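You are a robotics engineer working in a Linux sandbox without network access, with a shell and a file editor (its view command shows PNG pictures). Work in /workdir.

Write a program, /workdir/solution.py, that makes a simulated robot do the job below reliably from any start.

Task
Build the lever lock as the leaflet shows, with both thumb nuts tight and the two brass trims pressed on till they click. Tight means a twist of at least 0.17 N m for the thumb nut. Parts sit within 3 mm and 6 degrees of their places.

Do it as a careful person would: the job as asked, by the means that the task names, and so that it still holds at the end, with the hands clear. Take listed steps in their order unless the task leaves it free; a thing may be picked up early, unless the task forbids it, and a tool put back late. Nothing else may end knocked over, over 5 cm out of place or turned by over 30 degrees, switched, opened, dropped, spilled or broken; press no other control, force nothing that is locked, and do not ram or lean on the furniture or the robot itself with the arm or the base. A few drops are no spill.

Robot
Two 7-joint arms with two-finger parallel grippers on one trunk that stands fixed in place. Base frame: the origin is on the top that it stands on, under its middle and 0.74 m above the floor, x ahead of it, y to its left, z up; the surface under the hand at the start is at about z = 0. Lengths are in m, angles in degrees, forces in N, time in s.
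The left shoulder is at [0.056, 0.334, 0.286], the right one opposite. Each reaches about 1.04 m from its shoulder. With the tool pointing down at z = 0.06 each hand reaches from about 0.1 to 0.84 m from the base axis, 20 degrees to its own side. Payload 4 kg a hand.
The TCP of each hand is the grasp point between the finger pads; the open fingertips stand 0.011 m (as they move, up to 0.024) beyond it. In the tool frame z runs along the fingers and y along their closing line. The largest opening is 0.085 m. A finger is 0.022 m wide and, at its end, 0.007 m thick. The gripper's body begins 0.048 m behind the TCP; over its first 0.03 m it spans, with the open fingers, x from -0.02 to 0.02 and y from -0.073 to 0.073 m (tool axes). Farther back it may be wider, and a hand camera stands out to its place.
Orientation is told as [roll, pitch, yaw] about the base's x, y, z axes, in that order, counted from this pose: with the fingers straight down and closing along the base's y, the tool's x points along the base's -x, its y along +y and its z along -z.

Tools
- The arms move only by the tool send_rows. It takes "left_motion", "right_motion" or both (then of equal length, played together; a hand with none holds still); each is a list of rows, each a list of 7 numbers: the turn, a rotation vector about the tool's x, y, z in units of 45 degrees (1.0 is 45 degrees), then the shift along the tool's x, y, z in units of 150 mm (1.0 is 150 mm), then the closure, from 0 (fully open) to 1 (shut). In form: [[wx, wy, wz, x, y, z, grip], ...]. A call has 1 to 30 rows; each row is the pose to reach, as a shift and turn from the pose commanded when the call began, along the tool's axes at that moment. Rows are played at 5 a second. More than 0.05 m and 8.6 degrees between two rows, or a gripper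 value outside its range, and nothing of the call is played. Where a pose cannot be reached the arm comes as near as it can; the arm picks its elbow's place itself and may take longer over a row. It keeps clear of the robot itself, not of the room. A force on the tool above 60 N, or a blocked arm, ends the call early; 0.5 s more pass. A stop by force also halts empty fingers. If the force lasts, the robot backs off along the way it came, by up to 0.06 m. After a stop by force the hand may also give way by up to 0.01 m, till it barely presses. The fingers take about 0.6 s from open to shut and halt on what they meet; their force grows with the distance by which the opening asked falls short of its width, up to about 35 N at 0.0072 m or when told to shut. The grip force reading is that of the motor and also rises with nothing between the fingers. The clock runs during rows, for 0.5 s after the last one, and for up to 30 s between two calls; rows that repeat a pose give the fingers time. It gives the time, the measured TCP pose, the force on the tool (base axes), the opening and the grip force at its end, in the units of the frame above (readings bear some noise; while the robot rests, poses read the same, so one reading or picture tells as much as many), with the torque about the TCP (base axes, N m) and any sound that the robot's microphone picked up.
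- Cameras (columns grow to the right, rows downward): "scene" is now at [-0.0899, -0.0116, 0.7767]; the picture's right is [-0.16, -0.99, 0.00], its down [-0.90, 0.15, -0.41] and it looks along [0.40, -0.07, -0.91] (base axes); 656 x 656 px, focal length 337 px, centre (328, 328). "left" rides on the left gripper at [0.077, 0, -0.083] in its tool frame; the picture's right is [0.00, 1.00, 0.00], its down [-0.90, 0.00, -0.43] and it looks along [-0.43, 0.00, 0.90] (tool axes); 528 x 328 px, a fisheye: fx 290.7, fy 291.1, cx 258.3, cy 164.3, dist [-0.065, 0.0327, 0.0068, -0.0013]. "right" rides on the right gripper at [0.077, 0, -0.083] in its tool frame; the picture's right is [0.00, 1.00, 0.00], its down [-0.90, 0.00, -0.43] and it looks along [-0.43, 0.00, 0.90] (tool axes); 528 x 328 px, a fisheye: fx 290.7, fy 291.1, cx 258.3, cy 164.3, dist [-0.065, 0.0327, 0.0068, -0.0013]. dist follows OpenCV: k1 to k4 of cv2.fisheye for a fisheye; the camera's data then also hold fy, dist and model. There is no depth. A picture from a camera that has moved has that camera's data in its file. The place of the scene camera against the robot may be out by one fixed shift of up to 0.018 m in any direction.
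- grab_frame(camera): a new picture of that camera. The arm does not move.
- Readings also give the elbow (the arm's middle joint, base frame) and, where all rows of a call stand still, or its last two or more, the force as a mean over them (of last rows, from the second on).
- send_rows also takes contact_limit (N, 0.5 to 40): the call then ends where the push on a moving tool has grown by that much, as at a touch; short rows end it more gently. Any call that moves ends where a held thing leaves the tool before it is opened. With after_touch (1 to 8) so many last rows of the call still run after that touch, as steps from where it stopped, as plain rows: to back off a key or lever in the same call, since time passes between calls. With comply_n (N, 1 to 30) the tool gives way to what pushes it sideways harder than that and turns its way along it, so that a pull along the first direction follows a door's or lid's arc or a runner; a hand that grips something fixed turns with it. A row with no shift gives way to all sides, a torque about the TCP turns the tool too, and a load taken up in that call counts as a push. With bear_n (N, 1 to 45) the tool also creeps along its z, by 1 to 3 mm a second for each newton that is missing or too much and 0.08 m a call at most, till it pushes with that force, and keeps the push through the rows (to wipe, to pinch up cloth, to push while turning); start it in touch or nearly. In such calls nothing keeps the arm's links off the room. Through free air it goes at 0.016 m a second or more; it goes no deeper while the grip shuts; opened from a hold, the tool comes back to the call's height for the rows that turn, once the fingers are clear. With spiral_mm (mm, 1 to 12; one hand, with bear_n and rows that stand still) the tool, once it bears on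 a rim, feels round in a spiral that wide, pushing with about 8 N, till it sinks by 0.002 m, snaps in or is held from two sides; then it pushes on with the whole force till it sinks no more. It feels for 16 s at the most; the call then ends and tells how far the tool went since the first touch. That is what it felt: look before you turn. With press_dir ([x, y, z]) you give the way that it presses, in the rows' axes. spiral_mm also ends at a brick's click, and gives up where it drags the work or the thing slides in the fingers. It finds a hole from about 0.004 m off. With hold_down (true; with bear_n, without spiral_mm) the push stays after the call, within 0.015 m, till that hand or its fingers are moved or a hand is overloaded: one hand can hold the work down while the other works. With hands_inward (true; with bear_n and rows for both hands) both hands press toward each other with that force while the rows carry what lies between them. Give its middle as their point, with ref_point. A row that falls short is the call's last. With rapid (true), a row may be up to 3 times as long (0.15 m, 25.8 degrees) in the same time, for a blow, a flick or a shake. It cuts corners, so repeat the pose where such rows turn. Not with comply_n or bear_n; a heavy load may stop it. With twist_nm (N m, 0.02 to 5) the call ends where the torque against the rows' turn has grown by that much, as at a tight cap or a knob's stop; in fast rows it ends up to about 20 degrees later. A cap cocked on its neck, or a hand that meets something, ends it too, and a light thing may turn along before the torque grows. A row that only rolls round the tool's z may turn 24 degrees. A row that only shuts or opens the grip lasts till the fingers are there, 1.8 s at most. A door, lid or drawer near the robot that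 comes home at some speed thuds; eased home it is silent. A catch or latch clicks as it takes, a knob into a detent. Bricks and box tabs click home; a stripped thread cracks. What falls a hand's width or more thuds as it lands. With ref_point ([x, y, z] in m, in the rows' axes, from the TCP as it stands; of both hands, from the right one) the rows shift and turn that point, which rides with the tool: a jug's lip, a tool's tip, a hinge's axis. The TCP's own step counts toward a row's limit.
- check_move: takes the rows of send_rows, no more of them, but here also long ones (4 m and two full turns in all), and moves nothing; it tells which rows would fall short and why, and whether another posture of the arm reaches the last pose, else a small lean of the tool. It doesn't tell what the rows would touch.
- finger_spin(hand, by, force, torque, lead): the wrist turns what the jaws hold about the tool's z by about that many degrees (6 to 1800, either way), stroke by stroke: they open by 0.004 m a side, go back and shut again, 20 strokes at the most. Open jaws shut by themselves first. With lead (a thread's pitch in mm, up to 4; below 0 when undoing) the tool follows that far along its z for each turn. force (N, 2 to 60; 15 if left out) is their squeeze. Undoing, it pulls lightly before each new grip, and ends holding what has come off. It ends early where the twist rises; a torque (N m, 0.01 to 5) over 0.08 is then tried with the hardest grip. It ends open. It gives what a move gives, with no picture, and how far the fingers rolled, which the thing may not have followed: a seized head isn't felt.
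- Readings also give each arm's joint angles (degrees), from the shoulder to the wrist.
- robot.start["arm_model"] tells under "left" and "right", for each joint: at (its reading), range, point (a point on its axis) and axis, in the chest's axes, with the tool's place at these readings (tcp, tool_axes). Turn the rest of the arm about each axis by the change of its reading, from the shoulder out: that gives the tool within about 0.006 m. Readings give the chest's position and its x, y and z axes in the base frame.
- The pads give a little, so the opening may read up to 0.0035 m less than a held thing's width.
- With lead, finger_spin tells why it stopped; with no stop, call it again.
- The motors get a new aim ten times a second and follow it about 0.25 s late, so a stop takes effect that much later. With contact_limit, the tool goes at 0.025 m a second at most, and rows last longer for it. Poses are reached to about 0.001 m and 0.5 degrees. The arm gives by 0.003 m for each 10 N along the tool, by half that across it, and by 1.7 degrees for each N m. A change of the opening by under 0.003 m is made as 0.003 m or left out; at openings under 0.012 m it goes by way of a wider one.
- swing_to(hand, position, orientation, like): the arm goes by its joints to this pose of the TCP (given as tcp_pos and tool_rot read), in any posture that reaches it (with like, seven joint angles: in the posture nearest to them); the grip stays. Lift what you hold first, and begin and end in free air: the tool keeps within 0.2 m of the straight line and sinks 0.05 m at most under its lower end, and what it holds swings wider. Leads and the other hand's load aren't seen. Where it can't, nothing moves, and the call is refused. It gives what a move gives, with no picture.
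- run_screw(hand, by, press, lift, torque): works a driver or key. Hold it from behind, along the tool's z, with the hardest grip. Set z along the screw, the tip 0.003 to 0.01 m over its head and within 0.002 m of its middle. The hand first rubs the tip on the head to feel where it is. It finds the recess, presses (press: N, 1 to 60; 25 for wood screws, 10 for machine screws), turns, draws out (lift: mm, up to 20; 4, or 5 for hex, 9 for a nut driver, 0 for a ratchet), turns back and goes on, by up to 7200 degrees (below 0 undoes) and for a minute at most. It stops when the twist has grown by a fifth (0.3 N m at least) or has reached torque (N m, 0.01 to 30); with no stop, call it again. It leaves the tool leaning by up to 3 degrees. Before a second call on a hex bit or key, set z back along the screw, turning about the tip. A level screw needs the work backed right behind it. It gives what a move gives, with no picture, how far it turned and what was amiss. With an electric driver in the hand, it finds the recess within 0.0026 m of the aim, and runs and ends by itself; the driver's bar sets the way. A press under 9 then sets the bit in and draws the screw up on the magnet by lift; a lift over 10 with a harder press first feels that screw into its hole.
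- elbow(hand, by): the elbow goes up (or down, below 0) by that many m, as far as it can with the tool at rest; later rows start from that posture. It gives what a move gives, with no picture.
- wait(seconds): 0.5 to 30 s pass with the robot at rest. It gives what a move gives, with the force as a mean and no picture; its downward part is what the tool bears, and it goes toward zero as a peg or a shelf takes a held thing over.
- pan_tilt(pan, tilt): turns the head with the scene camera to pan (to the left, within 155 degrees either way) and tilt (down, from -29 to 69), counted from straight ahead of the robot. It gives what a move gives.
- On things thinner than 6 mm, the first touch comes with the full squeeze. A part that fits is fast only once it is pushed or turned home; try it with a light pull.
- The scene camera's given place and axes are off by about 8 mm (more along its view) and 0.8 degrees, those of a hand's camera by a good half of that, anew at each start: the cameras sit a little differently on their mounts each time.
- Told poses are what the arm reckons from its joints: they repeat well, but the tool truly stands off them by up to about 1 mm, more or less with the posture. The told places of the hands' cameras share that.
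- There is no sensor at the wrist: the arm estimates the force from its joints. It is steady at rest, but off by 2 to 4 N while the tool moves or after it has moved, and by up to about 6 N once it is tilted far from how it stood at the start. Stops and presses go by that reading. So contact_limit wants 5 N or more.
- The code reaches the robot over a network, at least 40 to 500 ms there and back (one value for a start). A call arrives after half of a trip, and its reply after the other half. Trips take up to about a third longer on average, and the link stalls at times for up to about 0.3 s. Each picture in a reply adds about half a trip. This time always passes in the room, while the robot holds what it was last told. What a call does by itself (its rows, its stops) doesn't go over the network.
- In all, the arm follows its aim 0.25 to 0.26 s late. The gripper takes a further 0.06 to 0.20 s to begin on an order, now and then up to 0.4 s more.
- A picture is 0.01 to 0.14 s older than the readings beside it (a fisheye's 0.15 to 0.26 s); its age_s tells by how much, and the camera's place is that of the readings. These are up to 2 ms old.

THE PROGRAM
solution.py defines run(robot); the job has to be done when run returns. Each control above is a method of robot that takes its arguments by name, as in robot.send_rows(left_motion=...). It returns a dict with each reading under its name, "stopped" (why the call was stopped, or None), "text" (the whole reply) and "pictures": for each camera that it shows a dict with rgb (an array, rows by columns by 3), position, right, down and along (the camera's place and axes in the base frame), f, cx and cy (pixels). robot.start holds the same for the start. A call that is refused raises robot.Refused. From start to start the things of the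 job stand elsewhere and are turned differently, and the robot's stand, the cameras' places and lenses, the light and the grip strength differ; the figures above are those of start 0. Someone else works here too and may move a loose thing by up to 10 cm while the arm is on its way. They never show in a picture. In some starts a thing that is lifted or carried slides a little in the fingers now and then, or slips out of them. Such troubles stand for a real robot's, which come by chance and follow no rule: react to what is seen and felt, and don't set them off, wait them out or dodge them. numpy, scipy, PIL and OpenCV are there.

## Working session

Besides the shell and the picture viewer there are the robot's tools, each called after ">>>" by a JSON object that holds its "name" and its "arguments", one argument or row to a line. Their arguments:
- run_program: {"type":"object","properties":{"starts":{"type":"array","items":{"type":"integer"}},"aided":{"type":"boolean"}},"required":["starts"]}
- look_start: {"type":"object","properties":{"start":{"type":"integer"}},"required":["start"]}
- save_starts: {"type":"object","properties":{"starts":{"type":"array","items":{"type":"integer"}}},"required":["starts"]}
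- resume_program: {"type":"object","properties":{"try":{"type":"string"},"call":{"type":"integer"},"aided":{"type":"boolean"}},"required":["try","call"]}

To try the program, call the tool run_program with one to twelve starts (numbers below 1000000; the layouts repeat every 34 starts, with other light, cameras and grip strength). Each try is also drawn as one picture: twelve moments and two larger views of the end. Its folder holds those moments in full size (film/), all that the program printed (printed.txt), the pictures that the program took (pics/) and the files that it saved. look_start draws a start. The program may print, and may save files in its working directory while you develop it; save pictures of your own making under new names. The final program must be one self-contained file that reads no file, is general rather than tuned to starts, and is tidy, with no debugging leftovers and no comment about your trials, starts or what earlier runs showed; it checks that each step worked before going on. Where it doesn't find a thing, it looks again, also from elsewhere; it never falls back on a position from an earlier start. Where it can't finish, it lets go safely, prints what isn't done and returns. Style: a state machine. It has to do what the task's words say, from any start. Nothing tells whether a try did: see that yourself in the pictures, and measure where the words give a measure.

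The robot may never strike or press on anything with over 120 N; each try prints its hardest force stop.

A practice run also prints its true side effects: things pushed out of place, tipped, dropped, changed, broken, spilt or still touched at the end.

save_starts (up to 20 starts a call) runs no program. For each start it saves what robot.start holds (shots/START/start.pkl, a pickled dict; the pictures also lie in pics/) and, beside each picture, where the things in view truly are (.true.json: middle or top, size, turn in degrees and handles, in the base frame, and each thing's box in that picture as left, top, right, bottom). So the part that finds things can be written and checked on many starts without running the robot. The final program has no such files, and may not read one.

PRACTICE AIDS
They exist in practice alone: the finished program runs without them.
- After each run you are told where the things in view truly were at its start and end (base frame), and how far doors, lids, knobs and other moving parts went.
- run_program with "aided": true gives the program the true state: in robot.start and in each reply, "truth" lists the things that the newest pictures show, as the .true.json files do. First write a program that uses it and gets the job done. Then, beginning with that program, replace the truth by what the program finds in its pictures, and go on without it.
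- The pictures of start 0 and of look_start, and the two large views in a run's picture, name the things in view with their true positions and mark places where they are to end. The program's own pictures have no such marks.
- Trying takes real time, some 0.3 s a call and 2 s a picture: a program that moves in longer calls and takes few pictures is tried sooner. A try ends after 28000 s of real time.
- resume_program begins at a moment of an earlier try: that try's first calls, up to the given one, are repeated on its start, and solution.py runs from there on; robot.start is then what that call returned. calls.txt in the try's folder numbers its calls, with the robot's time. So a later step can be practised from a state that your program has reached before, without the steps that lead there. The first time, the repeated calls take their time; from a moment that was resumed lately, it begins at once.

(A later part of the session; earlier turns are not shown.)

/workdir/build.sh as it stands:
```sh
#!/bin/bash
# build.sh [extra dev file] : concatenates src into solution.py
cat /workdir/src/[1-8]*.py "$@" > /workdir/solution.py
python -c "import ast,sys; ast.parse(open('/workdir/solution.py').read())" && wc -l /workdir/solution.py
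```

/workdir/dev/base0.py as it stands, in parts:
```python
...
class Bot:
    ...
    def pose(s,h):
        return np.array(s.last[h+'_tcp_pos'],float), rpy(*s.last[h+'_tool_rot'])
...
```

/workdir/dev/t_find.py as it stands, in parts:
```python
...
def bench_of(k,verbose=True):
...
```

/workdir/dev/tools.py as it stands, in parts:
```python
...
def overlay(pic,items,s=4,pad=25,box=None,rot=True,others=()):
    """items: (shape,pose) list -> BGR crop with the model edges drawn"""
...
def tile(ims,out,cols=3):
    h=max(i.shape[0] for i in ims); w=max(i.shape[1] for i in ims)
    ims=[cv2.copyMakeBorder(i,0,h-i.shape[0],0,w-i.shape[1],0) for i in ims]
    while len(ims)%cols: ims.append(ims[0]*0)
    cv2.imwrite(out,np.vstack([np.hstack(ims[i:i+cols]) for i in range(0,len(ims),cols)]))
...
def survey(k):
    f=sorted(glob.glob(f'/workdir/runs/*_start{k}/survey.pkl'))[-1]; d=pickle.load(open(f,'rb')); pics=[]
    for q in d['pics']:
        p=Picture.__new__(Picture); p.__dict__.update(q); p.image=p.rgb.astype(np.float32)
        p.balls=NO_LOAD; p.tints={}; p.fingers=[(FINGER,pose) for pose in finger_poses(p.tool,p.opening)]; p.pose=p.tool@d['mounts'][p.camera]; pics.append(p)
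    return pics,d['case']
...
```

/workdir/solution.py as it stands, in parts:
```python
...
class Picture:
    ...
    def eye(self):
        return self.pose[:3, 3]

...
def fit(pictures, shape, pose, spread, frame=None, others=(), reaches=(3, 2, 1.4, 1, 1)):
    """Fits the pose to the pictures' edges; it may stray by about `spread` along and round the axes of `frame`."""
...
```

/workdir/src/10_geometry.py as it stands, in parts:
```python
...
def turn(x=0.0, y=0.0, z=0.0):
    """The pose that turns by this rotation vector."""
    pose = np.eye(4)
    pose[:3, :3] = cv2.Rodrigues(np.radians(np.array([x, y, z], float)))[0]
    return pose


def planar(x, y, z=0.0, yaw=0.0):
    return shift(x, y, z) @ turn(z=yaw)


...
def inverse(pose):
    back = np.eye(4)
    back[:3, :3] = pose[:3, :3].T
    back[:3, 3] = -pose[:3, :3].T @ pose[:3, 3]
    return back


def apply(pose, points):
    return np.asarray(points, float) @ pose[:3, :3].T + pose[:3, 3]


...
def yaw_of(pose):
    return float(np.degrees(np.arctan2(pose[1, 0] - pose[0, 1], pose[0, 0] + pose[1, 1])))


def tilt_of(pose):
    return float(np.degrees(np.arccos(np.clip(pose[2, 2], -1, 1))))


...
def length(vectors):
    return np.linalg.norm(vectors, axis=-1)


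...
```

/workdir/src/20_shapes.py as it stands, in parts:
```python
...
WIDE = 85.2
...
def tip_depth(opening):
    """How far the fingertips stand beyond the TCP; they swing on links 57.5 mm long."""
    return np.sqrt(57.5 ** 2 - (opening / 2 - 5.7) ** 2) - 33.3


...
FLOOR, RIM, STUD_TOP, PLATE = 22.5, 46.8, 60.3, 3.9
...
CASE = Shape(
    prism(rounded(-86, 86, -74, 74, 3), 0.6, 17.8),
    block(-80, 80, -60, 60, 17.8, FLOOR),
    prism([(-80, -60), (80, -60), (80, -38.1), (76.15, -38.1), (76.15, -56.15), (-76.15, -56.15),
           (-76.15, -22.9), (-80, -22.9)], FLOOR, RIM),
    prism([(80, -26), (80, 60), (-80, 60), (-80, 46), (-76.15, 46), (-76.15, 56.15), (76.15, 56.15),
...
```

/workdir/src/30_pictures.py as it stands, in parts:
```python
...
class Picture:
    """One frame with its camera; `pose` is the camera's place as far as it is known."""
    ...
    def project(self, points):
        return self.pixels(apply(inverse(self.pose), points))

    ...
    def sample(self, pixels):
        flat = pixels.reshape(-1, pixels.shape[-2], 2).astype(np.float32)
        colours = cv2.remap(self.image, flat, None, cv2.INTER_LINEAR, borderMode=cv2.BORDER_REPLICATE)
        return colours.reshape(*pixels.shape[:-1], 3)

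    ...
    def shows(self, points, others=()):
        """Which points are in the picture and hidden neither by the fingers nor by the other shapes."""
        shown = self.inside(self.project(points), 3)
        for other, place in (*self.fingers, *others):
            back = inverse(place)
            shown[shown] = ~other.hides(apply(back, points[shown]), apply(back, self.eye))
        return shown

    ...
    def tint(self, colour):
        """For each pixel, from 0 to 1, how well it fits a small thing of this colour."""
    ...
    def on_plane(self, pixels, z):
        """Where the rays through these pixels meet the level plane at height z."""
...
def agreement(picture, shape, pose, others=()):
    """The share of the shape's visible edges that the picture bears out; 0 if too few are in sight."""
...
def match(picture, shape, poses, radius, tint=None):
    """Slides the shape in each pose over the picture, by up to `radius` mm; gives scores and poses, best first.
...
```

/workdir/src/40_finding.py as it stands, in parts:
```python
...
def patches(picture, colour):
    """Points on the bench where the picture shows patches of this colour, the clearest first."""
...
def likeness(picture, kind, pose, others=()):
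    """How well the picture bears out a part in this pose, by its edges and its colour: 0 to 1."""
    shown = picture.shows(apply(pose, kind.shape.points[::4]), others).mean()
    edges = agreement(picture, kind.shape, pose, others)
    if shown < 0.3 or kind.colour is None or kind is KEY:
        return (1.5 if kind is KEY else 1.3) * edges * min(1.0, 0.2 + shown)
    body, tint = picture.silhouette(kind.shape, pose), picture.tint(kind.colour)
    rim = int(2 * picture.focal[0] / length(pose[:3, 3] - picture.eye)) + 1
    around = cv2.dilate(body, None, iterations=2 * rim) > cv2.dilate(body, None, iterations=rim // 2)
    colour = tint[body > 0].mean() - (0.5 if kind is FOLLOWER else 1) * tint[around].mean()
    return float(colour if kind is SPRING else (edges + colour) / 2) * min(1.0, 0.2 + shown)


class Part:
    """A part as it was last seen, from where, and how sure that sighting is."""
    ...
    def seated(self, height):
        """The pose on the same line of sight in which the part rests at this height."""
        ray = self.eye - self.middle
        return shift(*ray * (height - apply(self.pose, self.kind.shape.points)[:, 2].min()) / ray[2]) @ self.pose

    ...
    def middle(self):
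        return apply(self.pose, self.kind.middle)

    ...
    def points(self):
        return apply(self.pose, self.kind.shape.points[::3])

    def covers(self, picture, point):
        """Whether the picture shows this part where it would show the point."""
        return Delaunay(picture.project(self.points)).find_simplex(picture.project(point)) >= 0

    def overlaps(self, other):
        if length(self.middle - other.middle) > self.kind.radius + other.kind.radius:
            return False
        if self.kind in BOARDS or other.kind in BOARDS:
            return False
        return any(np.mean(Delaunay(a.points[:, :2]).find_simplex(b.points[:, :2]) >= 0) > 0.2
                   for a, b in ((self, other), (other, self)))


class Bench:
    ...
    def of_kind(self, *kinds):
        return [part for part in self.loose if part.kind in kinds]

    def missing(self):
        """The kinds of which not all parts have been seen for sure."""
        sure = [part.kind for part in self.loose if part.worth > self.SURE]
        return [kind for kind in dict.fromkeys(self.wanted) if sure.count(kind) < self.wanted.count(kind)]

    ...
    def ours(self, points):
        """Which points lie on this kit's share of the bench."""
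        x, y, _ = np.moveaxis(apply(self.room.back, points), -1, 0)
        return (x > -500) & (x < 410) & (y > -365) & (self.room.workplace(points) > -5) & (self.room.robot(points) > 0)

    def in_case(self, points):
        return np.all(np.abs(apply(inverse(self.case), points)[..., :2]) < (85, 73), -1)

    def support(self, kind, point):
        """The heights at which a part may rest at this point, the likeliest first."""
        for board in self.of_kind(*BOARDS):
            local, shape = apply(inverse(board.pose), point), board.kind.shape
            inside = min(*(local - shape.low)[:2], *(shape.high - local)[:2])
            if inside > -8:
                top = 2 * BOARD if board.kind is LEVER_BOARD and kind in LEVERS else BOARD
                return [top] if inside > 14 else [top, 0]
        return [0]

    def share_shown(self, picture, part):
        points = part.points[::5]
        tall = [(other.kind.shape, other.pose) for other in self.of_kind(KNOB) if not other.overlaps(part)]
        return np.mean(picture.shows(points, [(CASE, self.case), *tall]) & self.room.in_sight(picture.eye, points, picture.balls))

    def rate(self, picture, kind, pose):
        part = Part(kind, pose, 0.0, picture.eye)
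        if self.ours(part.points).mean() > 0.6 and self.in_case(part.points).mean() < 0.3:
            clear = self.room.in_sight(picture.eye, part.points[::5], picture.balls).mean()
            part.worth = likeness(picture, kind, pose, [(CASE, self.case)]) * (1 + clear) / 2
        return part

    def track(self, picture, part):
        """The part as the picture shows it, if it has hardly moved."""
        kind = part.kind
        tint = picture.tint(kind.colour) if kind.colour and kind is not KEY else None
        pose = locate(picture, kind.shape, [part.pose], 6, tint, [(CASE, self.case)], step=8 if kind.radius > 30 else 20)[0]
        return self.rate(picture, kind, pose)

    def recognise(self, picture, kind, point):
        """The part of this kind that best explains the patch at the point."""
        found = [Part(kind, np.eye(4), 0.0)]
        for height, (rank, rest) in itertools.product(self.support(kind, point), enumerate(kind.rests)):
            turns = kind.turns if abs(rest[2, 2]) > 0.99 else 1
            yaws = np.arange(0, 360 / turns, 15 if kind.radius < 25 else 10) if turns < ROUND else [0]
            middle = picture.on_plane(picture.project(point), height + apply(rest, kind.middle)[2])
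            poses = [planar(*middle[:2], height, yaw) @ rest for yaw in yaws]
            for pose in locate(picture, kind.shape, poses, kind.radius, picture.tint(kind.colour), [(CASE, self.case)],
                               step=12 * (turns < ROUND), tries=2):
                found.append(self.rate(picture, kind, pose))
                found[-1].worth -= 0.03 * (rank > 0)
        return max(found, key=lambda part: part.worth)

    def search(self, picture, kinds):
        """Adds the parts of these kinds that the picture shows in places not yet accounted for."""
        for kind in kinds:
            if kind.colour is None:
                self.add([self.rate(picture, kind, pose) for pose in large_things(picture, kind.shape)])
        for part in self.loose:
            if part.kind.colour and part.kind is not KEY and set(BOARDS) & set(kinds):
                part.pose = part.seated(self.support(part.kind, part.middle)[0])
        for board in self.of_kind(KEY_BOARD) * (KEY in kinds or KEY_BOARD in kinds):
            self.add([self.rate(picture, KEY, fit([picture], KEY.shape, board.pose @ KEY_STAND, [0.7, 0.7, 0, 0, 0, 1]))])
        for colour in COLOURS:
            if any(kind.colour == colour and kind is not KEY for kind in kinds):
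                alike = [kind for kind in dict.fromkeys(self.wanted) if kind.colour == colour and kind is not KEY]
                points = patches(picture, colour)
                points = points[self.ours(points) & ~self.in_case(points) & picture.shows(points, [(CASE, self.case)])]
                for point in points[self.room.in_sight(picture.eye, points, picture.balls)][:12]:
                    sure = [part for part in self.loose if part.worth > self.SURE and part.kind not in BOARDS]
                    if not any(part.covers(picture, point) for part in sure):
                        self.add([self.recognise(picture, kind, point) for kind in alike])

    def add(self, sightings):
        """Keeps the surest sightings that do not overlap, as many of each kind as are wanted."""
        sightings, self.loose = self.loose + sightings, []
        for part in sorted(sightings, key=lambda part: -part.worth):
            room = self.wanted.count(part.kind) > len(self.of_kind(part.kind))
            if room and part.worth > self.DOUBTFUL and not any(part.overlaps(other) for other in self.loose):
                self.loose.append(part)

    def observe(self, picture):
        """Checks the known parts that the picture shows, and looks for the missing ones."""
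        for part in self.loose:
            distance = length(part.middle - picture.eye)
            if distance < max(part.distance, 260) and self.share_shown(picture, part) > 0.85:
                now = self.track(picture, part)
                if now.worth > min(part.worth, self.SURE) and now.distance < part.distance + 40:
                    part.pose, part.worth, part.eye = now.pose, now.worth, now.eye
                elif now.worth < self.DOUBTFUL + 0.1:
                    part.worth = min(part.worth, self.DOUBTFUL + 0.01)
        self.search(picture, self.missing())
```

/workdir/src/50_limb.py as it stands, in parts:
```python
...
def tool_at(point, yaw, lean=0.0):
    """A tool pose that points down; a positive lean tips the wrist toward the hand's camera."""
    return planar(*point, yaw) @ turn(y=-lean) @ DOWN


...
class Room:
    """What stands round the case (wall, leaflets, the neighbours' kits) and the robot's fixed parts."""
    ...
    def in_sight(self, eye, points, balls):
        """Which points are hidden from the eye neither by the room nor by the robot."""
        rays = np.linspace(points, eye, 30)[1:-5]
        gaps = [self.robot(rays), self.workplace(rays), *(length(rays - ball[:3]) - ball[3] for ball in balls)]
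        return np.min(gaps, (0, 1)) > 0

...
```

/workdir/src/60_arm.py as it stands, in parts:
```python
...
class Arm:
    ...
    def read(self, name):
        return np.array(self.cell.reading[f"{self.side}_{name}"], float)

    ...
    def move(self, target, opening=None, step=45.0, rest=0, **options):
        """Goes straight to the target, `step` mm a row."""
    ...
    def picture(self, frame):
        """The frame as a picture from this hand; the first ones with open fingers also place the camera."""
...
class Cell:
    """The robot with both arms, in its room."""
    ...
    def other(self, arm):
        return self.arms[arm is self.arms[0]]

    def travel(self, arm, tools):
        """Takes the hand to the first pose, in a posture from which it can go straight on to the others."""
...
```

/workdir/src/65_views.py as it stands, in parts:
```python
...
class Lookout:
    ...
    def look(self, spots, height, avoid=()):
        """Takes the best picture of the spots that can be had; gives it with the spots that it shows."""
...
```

```bash
cd /workdir && python - <<'E'
s=open('src/40_finding.py').read()
old=s[s.index("    def support(self"):s.index("    def share_shown")]
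new='''    def support(self, kind, eye, point):
        """The heights at which a part seen from the eye in line with the point may rest, the likeliest first."""
        for board in self.of_kind(*BOARDS):
            top, shape = 2 * BOARD if board.kind is LEVER_BOARD and kind in LEVERS else BOARD, board.kind.shape
            share = (top + kind.middle[2] - point[2]) / (eye[2] - point[2])
            local = apply(inverse(board.pose), point + (eye - point) * share)
            inside = min(*(local - shape.low)[:2], *(shape.high - local)[:2])
            if inside > -4:
                return [top] if inside > 14 else [top, 0]
        return [0]

'''
s=s.replace(old,new)
s=s.replace("self.support(kind, point)","self.support(kind, picture.eye, point)").replace("self.support(part.kind, part.middle)","self.support(part.kind, part.eye, part.middle)")
s=s.replace("found[-1].worth -= 0.03 * (rank > 0)","found[-1].worth -= 0.05 * (rank > 0)")
open('src/40_finding.py','w').write(s)
E
cat > /tmp/b.py <<'E'
__name__='x'
exec(open('/workdir/dev/t_find.py').read())
ims=[]
b,pics=bench_of(35)
for p in pics[2:]:
    for q in b.of_kind(KEY_BOARD):
        if p.shows(q.middle[None])[0]: ims.append(overlay(p,[(q.kind.shape,q.pose),(KEY.shape,q.pose@KEY_STAND)],2.5,pad=(80,80))); print(b.rate(p,KEY,q.pose@KEY_STAND).worth)
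b,pics=bench_of(51)
p=pics[-1]; c=(528-140,328-242); box=[c[0]-80,c[1]-80,c[0]+80,c[1]+80]
ims.append(overlay(p,[],2.5,box=box));  q=Picture.__new__(Picture); q.rgb=np.repeat((p.tint('brass')*255).astype(np.uint8)[...,None],3,2); ims.append(overlay(q,[],2.5,box=box))
print(cv2.cvtColor(p._smooth,cv2.COLOR_RGB2HSV)[c[1]-6:c[1]+7:4,c[0]-6:c[0]+7:4].reshape(-1,3).T)
tile(ims,'v/a.png',4)
E
python /tmp/b.py
```

```text
35: 17s [11, 9, 3, 1, 1, 1, 1, 1] [('key board', 0.56)] MISSING key BAD spring 4mm 153deg w0.66
0.330279943928713
0.29662909609119525
0.26126576141734886
0.25292868527501466
0.3063933422744711
51: 27s [14, 6, 5, 1, 1, 1, 1] [('spring', 0.58)] MISSING thumb nut
[[ 42.47  41.28  40.66  40.39  41.51  40.4   40.27  40.56  40.95  40.72  37.2   40.4   40.8   40.55  40.53  40.38]
 [  0.93   0.67   0.71   0.68   0.73   0.7    0.79   0.7    0.66   0.7    0.9    0.69   0.52   0.69   0.7    0.65]
 [ 79.84 171.13 170.99 172.6  141.51 176.99 119.01 171.62 157.76 174.05  73.43 173.56  90.86 174.77 174.06 168.7 ]]
```

View /workdir/v/a.png

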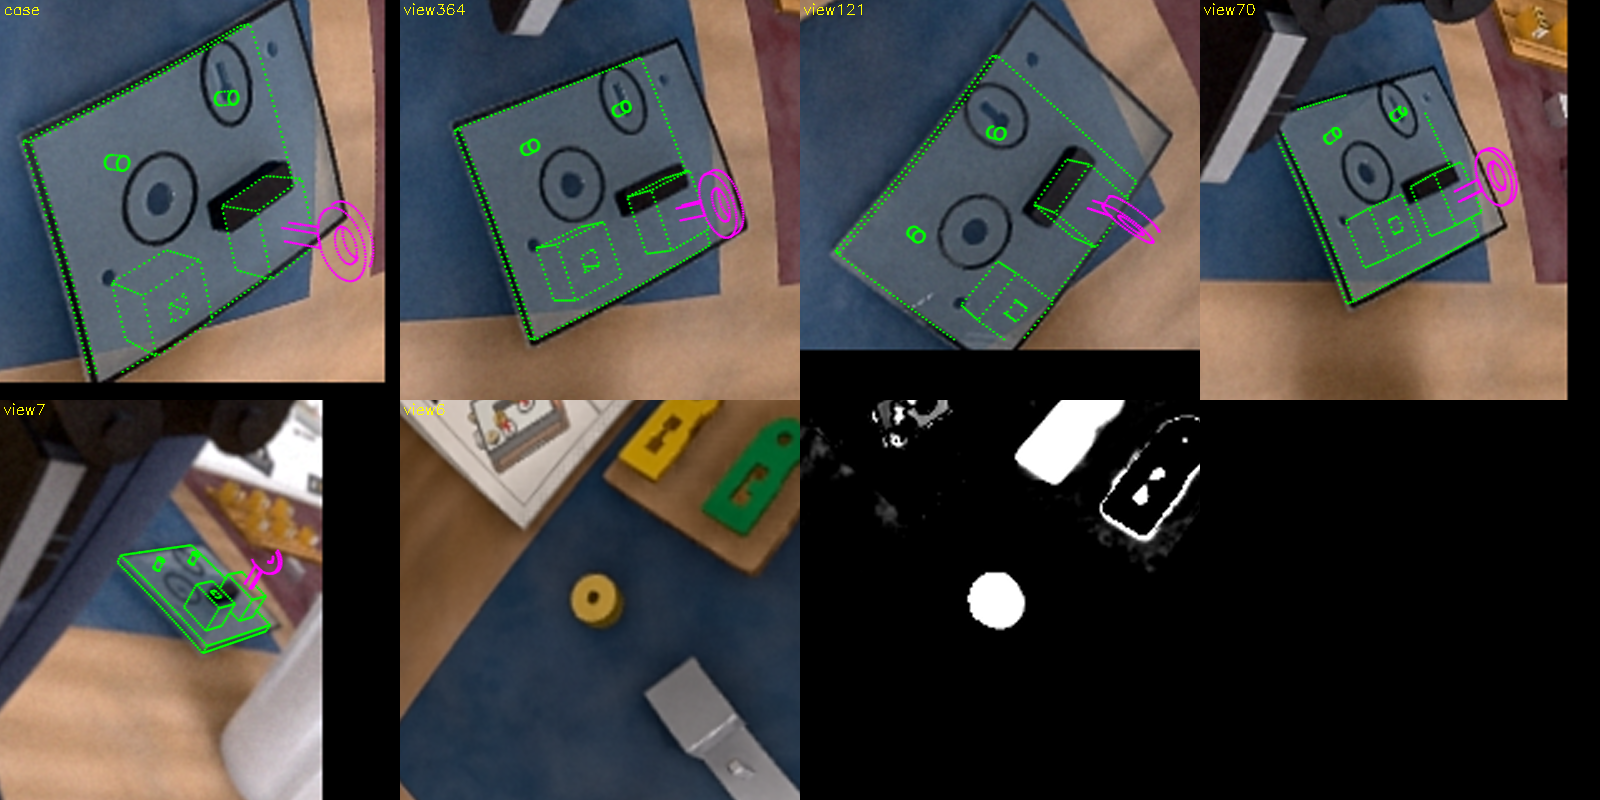

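```bash
cd /workdir && cat > /tmp/b.py <<'E'
__name__='x'
exec(open('/workdir/dev/t_find.py').read())
b,pics=bench_of(51)
p=pics[-1]; pts=patches(p,'brass'); P=p.on_plane(np.array([528-140,328-242.]),12)
i=length(pts-P).argmin(); print(i,len(pts),apply(inverse(b.case),pts[i]),b.ours(pts[i]),b.room.in_sight(p.eye,pts[i][None],p.balls))
for K in (NUT,BARREL,OVAL_TRIM): q=b.recognise(p,K,pts[i]); print(K.name,q.worth)
print([(q.kind.name,apply(inverse(b.case),q.middle).round(),round(q.worth,2)) for q in b.loose if q.kind.colour=='brass'])
print(match(p,NUT.shape,[planar(*P[:2])],12,p.tint('brass'))[0][0])
E
python /tmp/b.py
```

```text
51: 27s [14, 6, 5, 1, 1, 1, 1] [('spring', 0.58)] MISSING thumb nut
1 5 [-193.17  175.07   12.  ] True [ True]
thumb nut 0.921271562576294
key barrel 0.5989594459533691
oval trim 0.5474812388420105
[('thumb nut', array([-369.,   27.,    7.]), np.float64(0.89)), ('round trim', array([-237.,  -45.,    4.]), np.float64(0.84)), ('key barrel', array([-131.,  -74.,   11.]), np.float64(0.83)), ('oval trim', array([  22., -106.,    4.]), np.float64(0.71)), ('latch bolt', array([-256., -197.,    9.]), np.float64(0.64))]
1.4650859832763672
```

```bash
cd /workdir && cat >> /tmp/b.py <<'E'
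print([q.kind.name for q in b.loose if q.covers(p,pts[i])], p.shows(pts[i][None],[(CASE,b.case)]), b.in_case(pts[i]))
q=b.recognise(p,NUT,pts[i]); print([o.kind.name for o in b.loose if o.overlaps(q)], [k.name for k in b.missing()])
E
python /tmp/b.py | tail -2
```

```text
[] [ True] False
[] ['thumb nut']
```

```bash
cd /workdir && cat >> /tmp/b.py <<'E'
for K in (LATCH,ROUND_TRIM): q=b.recognise(p,K,pts[i]); print(K.name,q.worth)
pts=pts[b.ours(pts)]; print(apply(inverse(b.case),pts),b.room.in_sight(p.eye,pts,p.balls),p.shows(pts,[(CASE,b.case)]))
b.observe(p); print([k.name for k in b.missing()])
E
python /tmp/b.py | tail -9
```

```text
[] ['thumb nut']
latch bolt 0.0
round trim 0.3848288059234619
[[-109.05  203.74   12.  ]
 [-193.17  175.07   12.  ]
 [  14.24 -105.39   12.  ]
 [-130.61  -70.6    12.  ]
 [-110.3   146.98   12.  ]] [ True  True  True  True  True] [ True  True  True  True  True]
[]
```

```bash
cd /workdir && python - <<'E'
s=open('src/40_finding.py').read()
s=s.replace('''        self.search(picture, self.missing())
''','''        sought = []
        while kinds := [kind for kind in self.missing() if kind not in sought]:
            self.search(picture, kinds)
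            sought += kinds
''')
s=s.replace('''    if shown < 0.3 or kind.colour is None or kind is KEY:
''','''    if kind in BOARDS:
        top = np.dstack(np.meshgrid(*np.linspace(kind.shape.low, kind.shape.high, 12)[1:-1, :2].T, BOARD))
        red, _, blue = np.moveaxis(picture.sample(picture.project(apply(pose, top))), 2, 0)
        edges *= np.interp(np.mean(red > 1.25 * blue), (0.2, 0.5), (0.5, 1.05))
    if shown < 0.3 or kind.colour is None or kind is KEY:
''')
s=s.replace('''        if self.kind in BOARDS or other.kind in BOARDS:
            return False
''','''        if (self.kind in BOARDS and other.kind.colour) or (other.kind in BOARDS and self.kind.colour):
            return False
''')
open('src/40_finding.py','w').write(s)
E
export OMP_NUM_THREADS=1; (python dev/t_find.py a > /tmp/fa & python dev/t_find.py b >/tmp/fb; wait); cat /tmp/fa /tmp/fb | sed 's/BAD key barrel [012]mm [0-9]*deg w0...//' | grep -E "BAD|MISS"
```

```text
35: 20s [11, 10, 4, 0, 0, 0, 0, 0] [] BAD spring 4mm 153deg w0.66
39: 21s [10, 8, 5, 0, 0, 0, 0, 0, 0] [] BAD spring 3mm 13deg w0.69 BAD knob 8mm 41deg w0.92
43: 34s [13, 9, 5, 3, 2, 2, 1, 1, 0] [] BAD spring 2mm 13deg w0.67
45: 24s [8, 6, 1, 1, 1, 1, 1, 1] [('yellow lever', 0.56), ('spring', 0.53)] BAD spring 492mm 76deg w0.53
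47: 30s [14, 6, 2, 2, 2, 1, 1, 1, 1] [('spring', 0.53)] BAD spring 3mm 150deg w0.53
57: 29s [13, 9, 4, 1] [] MISSING oval trim BAD knob 13mm 9deg w0.73
61: 36s [11, 7, 4, 2, 1, 1, 1, 1] [('spring', 0.31)] BAD spring 471mm 17deg w0.31 BAD key 7mm 1deg w0.65
33: 28s [13, 11, 5, 1, 1, 0, 0, 0] [('key', 0.56), ('green lever', 0.56)] BAD key 11mm 4deg w0.56
44: 29s [13, 10, 3, 1, 0, 0, 0, 0] [] BAD knob 9mm 7deg w0.71
46: 30s [12, 8, 4, 2, 2, 0, 0, 0, 0] [] BAD spring 2mm 14deg w0.64
48: 32s [11, 4, 3, 1, 1, 0, 0, 0, 0] [] BAD spring 12mm 2deg w0.68  BAD sleeve 9mm 7deg w0.92
52: 28s [13, 8, 5, 1, 1, 1, 1, 1] [('spring', 0.42)] BAD spring 4mm 120deg w0.42 
54: 27s [13, 8, 4, 3, 3, 1, 1, 1] [('follower', 0.56), ('spring', 0.38)] BAD spring 230mm 104deg w0.38
58: 34s [14, 8, 3, 1, 0, 0, 0, 0, 0] [] BAD spring 1mm 150deg w0.70
66: 31s [11, 9, 5, 3, 1, 1, 1, 1] [('spring', 0.46)] BAD spring 3mm 19deg w0.46 
```

```bash
cd /workdir && wc -l src/* && cat > /tmp/b.py <<'E'
__name__='x'
exec(open('/workdir/dev/t_find.py').read())
ims=[]
for k,K in ((44,KNOB),(48,SLEEVE),(35,SPRING),(58,SPRING),(33,KEY)):
    b,pics=bench_of(k,False); B=b.of_kind(KEY_BOARD)[0]
    for q in b.of_kind(K):
        p=min(pics[2:],key=lambda p:length(p.eye-q.eye)); print(k,K.name,q.points[:,2].min().round(),apply(inverse(B.pose),q.middle),b.support(K,q.eye,q.middle),round(B.worth,2))
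        p.name=str(k); ims.append(overlay(p,[(K.shape,q.pose)]+[(B.kind.shape,B.pose)]*(K is not SPRING),2.5,pad=(80,80)))
tile(ims,'v/a.png',3)
E
OMP_NUM_THREADS=1 python /tmp/b.py
```

```text
  197 src/10_geometry.py
   80 src/20_shapes.py
  147 src/25_parts.py
  296 src/30_pictures.py
  232 src/40_finding.py
  217 src/50_limb.py
  142 src/60_arm.py
   62 src/65_views.py
 1373 total
44 knob 0.0 [ 78.4  -53.97  34.  ] [8.0, 0] 0.78
48 sleeve -0.0 [39.53 13.67 12.35] [8.0] 0.76
48 sleeve -0.0 [-49.19 -36.27   7.15] [0] 0.76
35 spring 0.0 [-42.18  11.49   6.4 ] [0] 0.77
58 spring -0.0 [-41.45  24.43   6.4 ] [0] 0.77
33 key 8.0 [ 7.24 -6.61 43.9 ] [8.0] 0.75
```

View /workdir/v/a.png

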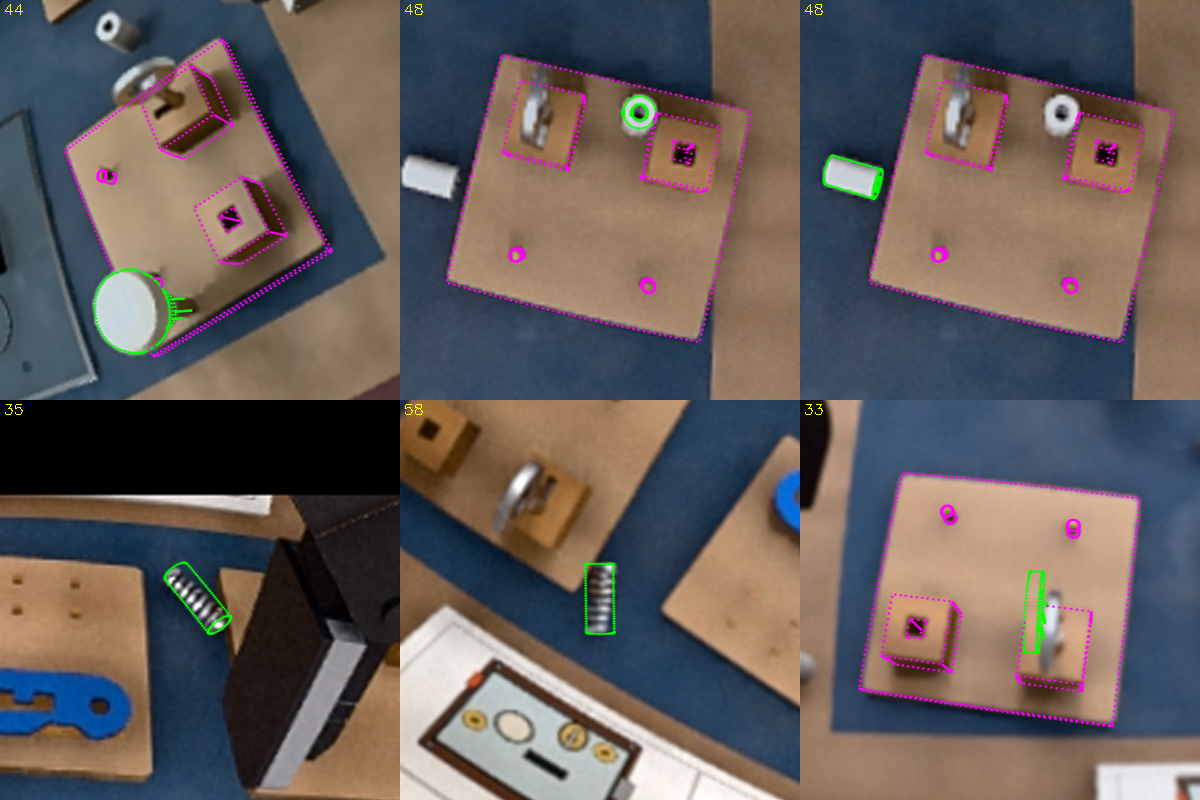

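```bash
cd /workdir && python - <<'E'
s=open('src/40_finding.py').read()
s=s.replace('''            if inside > -4:
                return [top] if inside > 14 else [top, 0]
''','''            if inside > -4:
                return [top] if inside > 4 else [top, 0]
''')
s=s.replace('''        for part in self.loose:
            if part.kind.colour and part.kind is not KEY and set(BOARDS) & set(kinds):
                part.pose = part.seated(self.support(part.kind, part.middle)[0])
''','')
s=s.replace('''        for part in self.loose:
            if part.kind.colour and part.kind is not KEY and set(BOARDS) & set(kinds):
                part.pose = part.seated(self.support(part.kind, part.eye, part.middle)[0])
''','')
s=s.replace('''        for board in self.of_kind(KEY_BOARD) * (KEY in kinds or KEY_BOARD in kinds):
            self.add([self.rate(picture, KEY, fit([picture], KEY.shape, board.pose @ KEY_STAND, [0.7, 0.7, 0, 0, 0, 1]))])
''','''        if KEY in kinds and self.of_kind(KEY_BOARD):
            self.add([self.track(picture, Part(KEY, KEY_STAND))])
''')
s=s.replace('''        kind = part.kind
        tint = picture.tint(kind.colour) if kind.colour and kind is not KEY else None
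''','''        kind = part.kind
        if kind is KEY and tilt_of(part.pose) < 20 and self.of_kind(KEY_BOARD):
            pose = self.of_kind(KEY_BOARD)[0].pose @ KEY_STAND
            return self.rate(picture, KEY, fit([picture], KEY.shape, pose, [0.5, 0.5, 0, 0, 0, 1]))
        tint = picture.tint(kind.colour) if kind.colour else None
''')
s=s.replace('''        for part in self.loose:
            distance = length(part.middle - picture.eye)''','''        for part in sorted(self.loose, key=lambda part: part.kind not in BOARDS):
            distance = length(part.middle - picture.eye)''')
s=s.replace('''            sought += kinds
''','''            sought += kinds
        for part in self.loose:
            heights = self.support(part.kind, part.eye, part.middle)
            if part.kind.colour and all(length(part.seated(z) - part.pose).max() > 1 for z in heights):
                part.pose = part.seated(heights[0])
''')
open('src/40_finding.py','w').write(s)
E
grep -n "seated" src/40_finding.py
cat > dev/r_prof.py <<'E'


def run(robot):
    np.set_printoptions(precision=1,suppress=True,linewidth=200)
    cell=Cell(robot); C=planar(293,-110,0,-90); cell.room=Room(C,[a.limb for a in cell.arms]); a=cell.arms[1]
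    T=C@tool_at((20,-30,140),180)
    cell.travel(a,[T]); p=a.look()
    C=match(p,CASE,[C@turn(z=y) for y in (-2,0,2)],10)[0][1]
    for _ in range(2): C=fit([p],CASE,C,[5,5,3,.5,.5,3])
    print('case',C[:3,3],yaw_of(C),agreement(p,CASE,C))
    op=10; d=tip_depth(op)
    a.move(C@tool_at((5,-28,80),180),opening=op,rest=2); print('opening',a.opening)
    for depth in (3,8,13,18,22):
        z=RIM-depth+d
        a.move(C@tool_at((5,-27,z),180),step=10,rest=1)
        r=a.move(C@tool_at((5,-50,z),180),step=1,contact_limit=5)
        L=inverse(C)@a.tool
        print(depth,'out',round(56.15+L[1,3]-a.opening/2,1),'z',round(L[2,3]-d,1),a.read('ft_force'),r)
        a.move(C@tool_at((5,-27,z),180),step=10)
    z=RIM-3+d
    a.move(C@tool_at((5,-40,z),180),step=10)
    r=a.move(C@tool_at((5,-60,z),180),step=1,contact_limit=20); print('push',(inverse(C)@a.tool)[:3,3],a.read('ft_force'),r); print(cell.reading['text'][:900])
    a.move(C@tool_at((5,-30,z),180),step=10)
    a.move(T,opening=WIDE,rest=3); p=a.look()
    D=match(p,CASE,[C@turn(z=y) for y in (-2,0,2)],20)[0][1]
    for _ in range(2): D=fit([p],CASE,D,[5,5,3,.5,.5,3])
    print('case',D[:3,3],yaw_of(D),agreement(p,CASE,D))
E
./build.sh dev/r_prof.py
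```

```text
88:    def seated(self, height):
235:            if part.kind.colour and all(length(part.seated(z) - part.pose).max() > 1 for z in heights):
236:                part.pose = part.seated(heights[0])
1404 /workdir/solution.py
```

>>> {"name": "run_program", "arguments": {
  "starts": [0]
}}

```text
start 0: the program ran to its end; ended at 63 s after 23 calls; force stops 0; side effects: none; picture: runs/012_start0/film.png
truly, at the start (base frame, m): latch bolt middle [0.24, 0.137, 0.009], turned 92.0 degrees; latch spring middle [0.387, -0.128, 0.007], turned -140.0 degrees; latch follower middle [0.075, 0.079, 0.011], turned 70.0 degrees; snib slide middle [0.507, 0.227, 0.01], turned -31.0 degrees; dead bolt middle [0.188, 0.255, 0.012], turned 172.0 degrees; red lever plate middle [0.481, -0.111, 0.018], turned -90.0 degrees; blue lever plate middle [0.425, -0.205, 0.018], turned -90.0 degrees; yellow lever plate middle [0.481, -0.017, 0.018], turned -90.0 degrees; green lever plate middle [0.425, -0.017, 0.018], turned -90.0 degrees; purple lever plate middle [0.425, -0.111, 0.018], turned -90.0 degrees; key barrel middle [0.16, -0.083, 0.011], turned 5.0 degrees; spacer sleeve middle [0.316, -0.475, 0.013], turned 48.0 degrees; spacer sleeve middle [0.217, -0.212, 0.013], turned 175.0 degrees; clear lock plate middle [0.224, -0.339, 0.009], turned 146.0 degrees; spindle knob middle [0.507, -0.376, 0.012], turned 145.0 degrees; lever key middle [0.452, -0.298, 0.044], turned -94.0 degrees
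truly, at the end (base frame, m): latch bolt middle [0.24, 0.137, 0.009], turned 92.0 degrees; latch spring middle [0.387, -0.128, 0.007], turned -140.0 degrees; latch follower middle [0.075, 0.079, 0.011], turned 70.0 degrees; snib slide middle [0.507, 0.227, 0.01], turned -31.0 degrees; dead bolt middle [0.188, 0.255, 0.012], turned 172.0 degrees; red lever plate middle [0.481, -0.111, 0.018], turned -90.0 degrees; blue lever plate middle [0.425, -0.205, 0.018], turned -90.0 degrees; yellow lever plate middle [0.481, -0.017, 0.018], turned -90.0 degrees; green lever plate middle [0.425, -0.017, 0.018], turned -90.0 degrees; purple lever plate middle [0.425, -0.111, 0.018], turned -90.0 degrees; key barrel middle [0.16, -0.083, 0.011], turned 5.0 degrees; spacer sleeve middle [0.316, -0.475, 0.013], turned 48.0 degrees; spacer sleeve middle [0.217, -0.212, 0.013], turned 175.0 degrees; clear lock plate middle [0.224, -0.339, 0.009], turned 146.0 degrees; spindle knob middle [0.507, -0.376, 0.012], turned 145.0 degrees; lever key middle [0.452, -0.298, 0.044], turned -94.0 degrees
case [ 293.5 -110.3    0.3] -90.14037364236778 0.7353509739900639
opening 10.0
3 out 1.8 z 43.5 [ 3.3 -0.2 -1.4] None
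8 out 2.6 z 39.7 [ 2.7 -1.4  1.4] None
13 out 13.1 z 34.1 [ 2.9 -1.1 -0.4] stopped in row 16 (right hand): the force on the tool changed by as much as was asked; the commanded pose now lies on the row's line, as far along as the tool got
18 out 13.9 z 28.0 [ 0.7 -0.2 -0.1] stopped in row 15 (right hand): the force on the tool changed by as much as was asked; the commanded pose now lies on the row's line, as far along as the tool got
22 out 13.6 z 25.1 [ 0.8 -0.8 -1.4] stopped in row 14 (right hand): the force on the tool changed by as much as was asked; the commanded pose now lies on the row's line, as far along as the tool got
push [  5.6 -60.3  68. ] [-0.5 -0.4  0. ] None
time_s: 58.7
left_tcp_pos: [0.3961, 0.2334, 0.328]
left_tool_rot: [0.0, 0.0, 0.0]
left_ft_force: [-0.1, -0.1, -0.2]
left_wrist_torque: [0.02, 0.01, 0.0]
left_width: 0.0852
left_gripper_force: 0.1
left_joint angles: [-42.9, 32.7, -94.6, 94.9, 32.5, 88.3, 126.5]
left_elbow: [0.2142, 0.4898, 0.6438]
right_tcp_pos: [0.2331, -0.1158, 0.0683]
right_tool_rot: [-0.1, 0.1, 89.8]
right_ft_force: [-0.5, -0.4, 0.0]
right_wrist_torque: [0.1, -0.02, 0.06]
right_width: 0.0088
right_gripper_force: 0.0
right_joint angles: [53.2, 23.2, 3.0, 136.5, -3.1, 20.4, -137.8]
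right_elbow: [0.1639, -0.1999, 0.6732]
right joints allow a turn about the tool's z of: [110.0, -360.0]
chest position: [0.0, -0.0001, 0.2858]
chest axes: [[1.0, 0.0, 0.0], [0.0, 1.0, 0.0], [0.0, 0.0, 1.0]]
head pan, tilt: [-9.4, 66.0]
case [ 293.5 -110.1   -0. ] -90.07312225948692 0.7236206605049826
```

```bash
cd /workdir && ls runs/005_start0/*.pkl | xargs -n1 basename | tr '\n' ' '; cat > /tmp/b.py <<'E'
exec(open('/workdir/dev/tools.py').read())
ims=[]
for k,i in ((48,2),(51,2),(48,8),(51,3)):
    pics,C=survey(k); p=pics[i]
    for _ in range(2): C=fit([p],CASE,C,[3,3,2,.5,.5,3])
    c=p.project(apply(C,[0,-55,30])).astype(int); box=[c[0]-120,c[1]-50,c[0]+120,c[1]+50]
    ims+= [overlay(p,[],4,box=box),overlay(p,[(CASE,C)],4,box=box)]
tile(ims,'v/a.png',2)
E
python /tmp/b.py
```

```text
case_l0a.pkl case_l0b.pkl case_l180a.pkl case_l180b.pkl case_l270a.pkl case_l270b.pkl case_l90a.pkl case_l90b.pkl case_r0a.pkl case_r0b.pkl case_r0s.pkl case_r0t.pkl case_r180a.pkl case_r180b.pkl case_r180s.pkl case_r180t.pkl case_r270a.pkl case_r270b.pkl case_r270s.pkl case_r270t.pkl case_r90a.pkl case_r90b.pkl case_r90s.pkl case_r90t.pkl key0a.pkl key0s.pkl key270a.pkl key270s.pkl key90a.pkl key90s.pkl knob270a.pkl knob270t.pkl latch_l0a.pkl latch_l0s.pkl latch_l0t.pkl latch_l180a.pkl latch_l180t.pkl latch_l270a.pkl latch_l90a.pkl latch_l90s.pkl lever0a.pkl lever0s.pkl lever0t.pkl lever0u.pkl lever1a.pkl lever1s.pkl lever1t.pkl lever1u.pkl lever2a.pkl lever2s.pkl lever2t.pkl lever2u.pkl nut_l0a.pkl nut_l0s.pkl nut_l0t.pkl nut_l180a.pkl nut_l180t.pkl nut_l270a.pkl nut_l90a.pkl nut_l90s.pkl oval_l0a.pkl oval_l0s.pkl oval_l0t.pkl oval_l180a.pkl oval_l180t.pkl oval_l270a.pkl oval_l90a.pkl oval_l90s.pkl rose_l0a.pkl rose_l0s.pkl rose_l0t.pkl rose_l180a.pkl rose_l180t.pkl rose_l270a.pkl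 rose_l90a.pkl rose_l90s.pkl sleeve_r0a.pkl sleeve_r0s.pkl sleeve_r0t.pkl sleeve_r180a.pkl sleeve_r180t.pkl sleeve_r270a.pkl sleeve_r90a.pkl sleeve_r90s.pkl spring_r0a.pkl spring_r0s.pkl spring_r0t.pkl spring_r180a.pkl spring_r180t.pkl spring_r270a.pkl spring_r90a.pkl spring_r90s.pkl 
```

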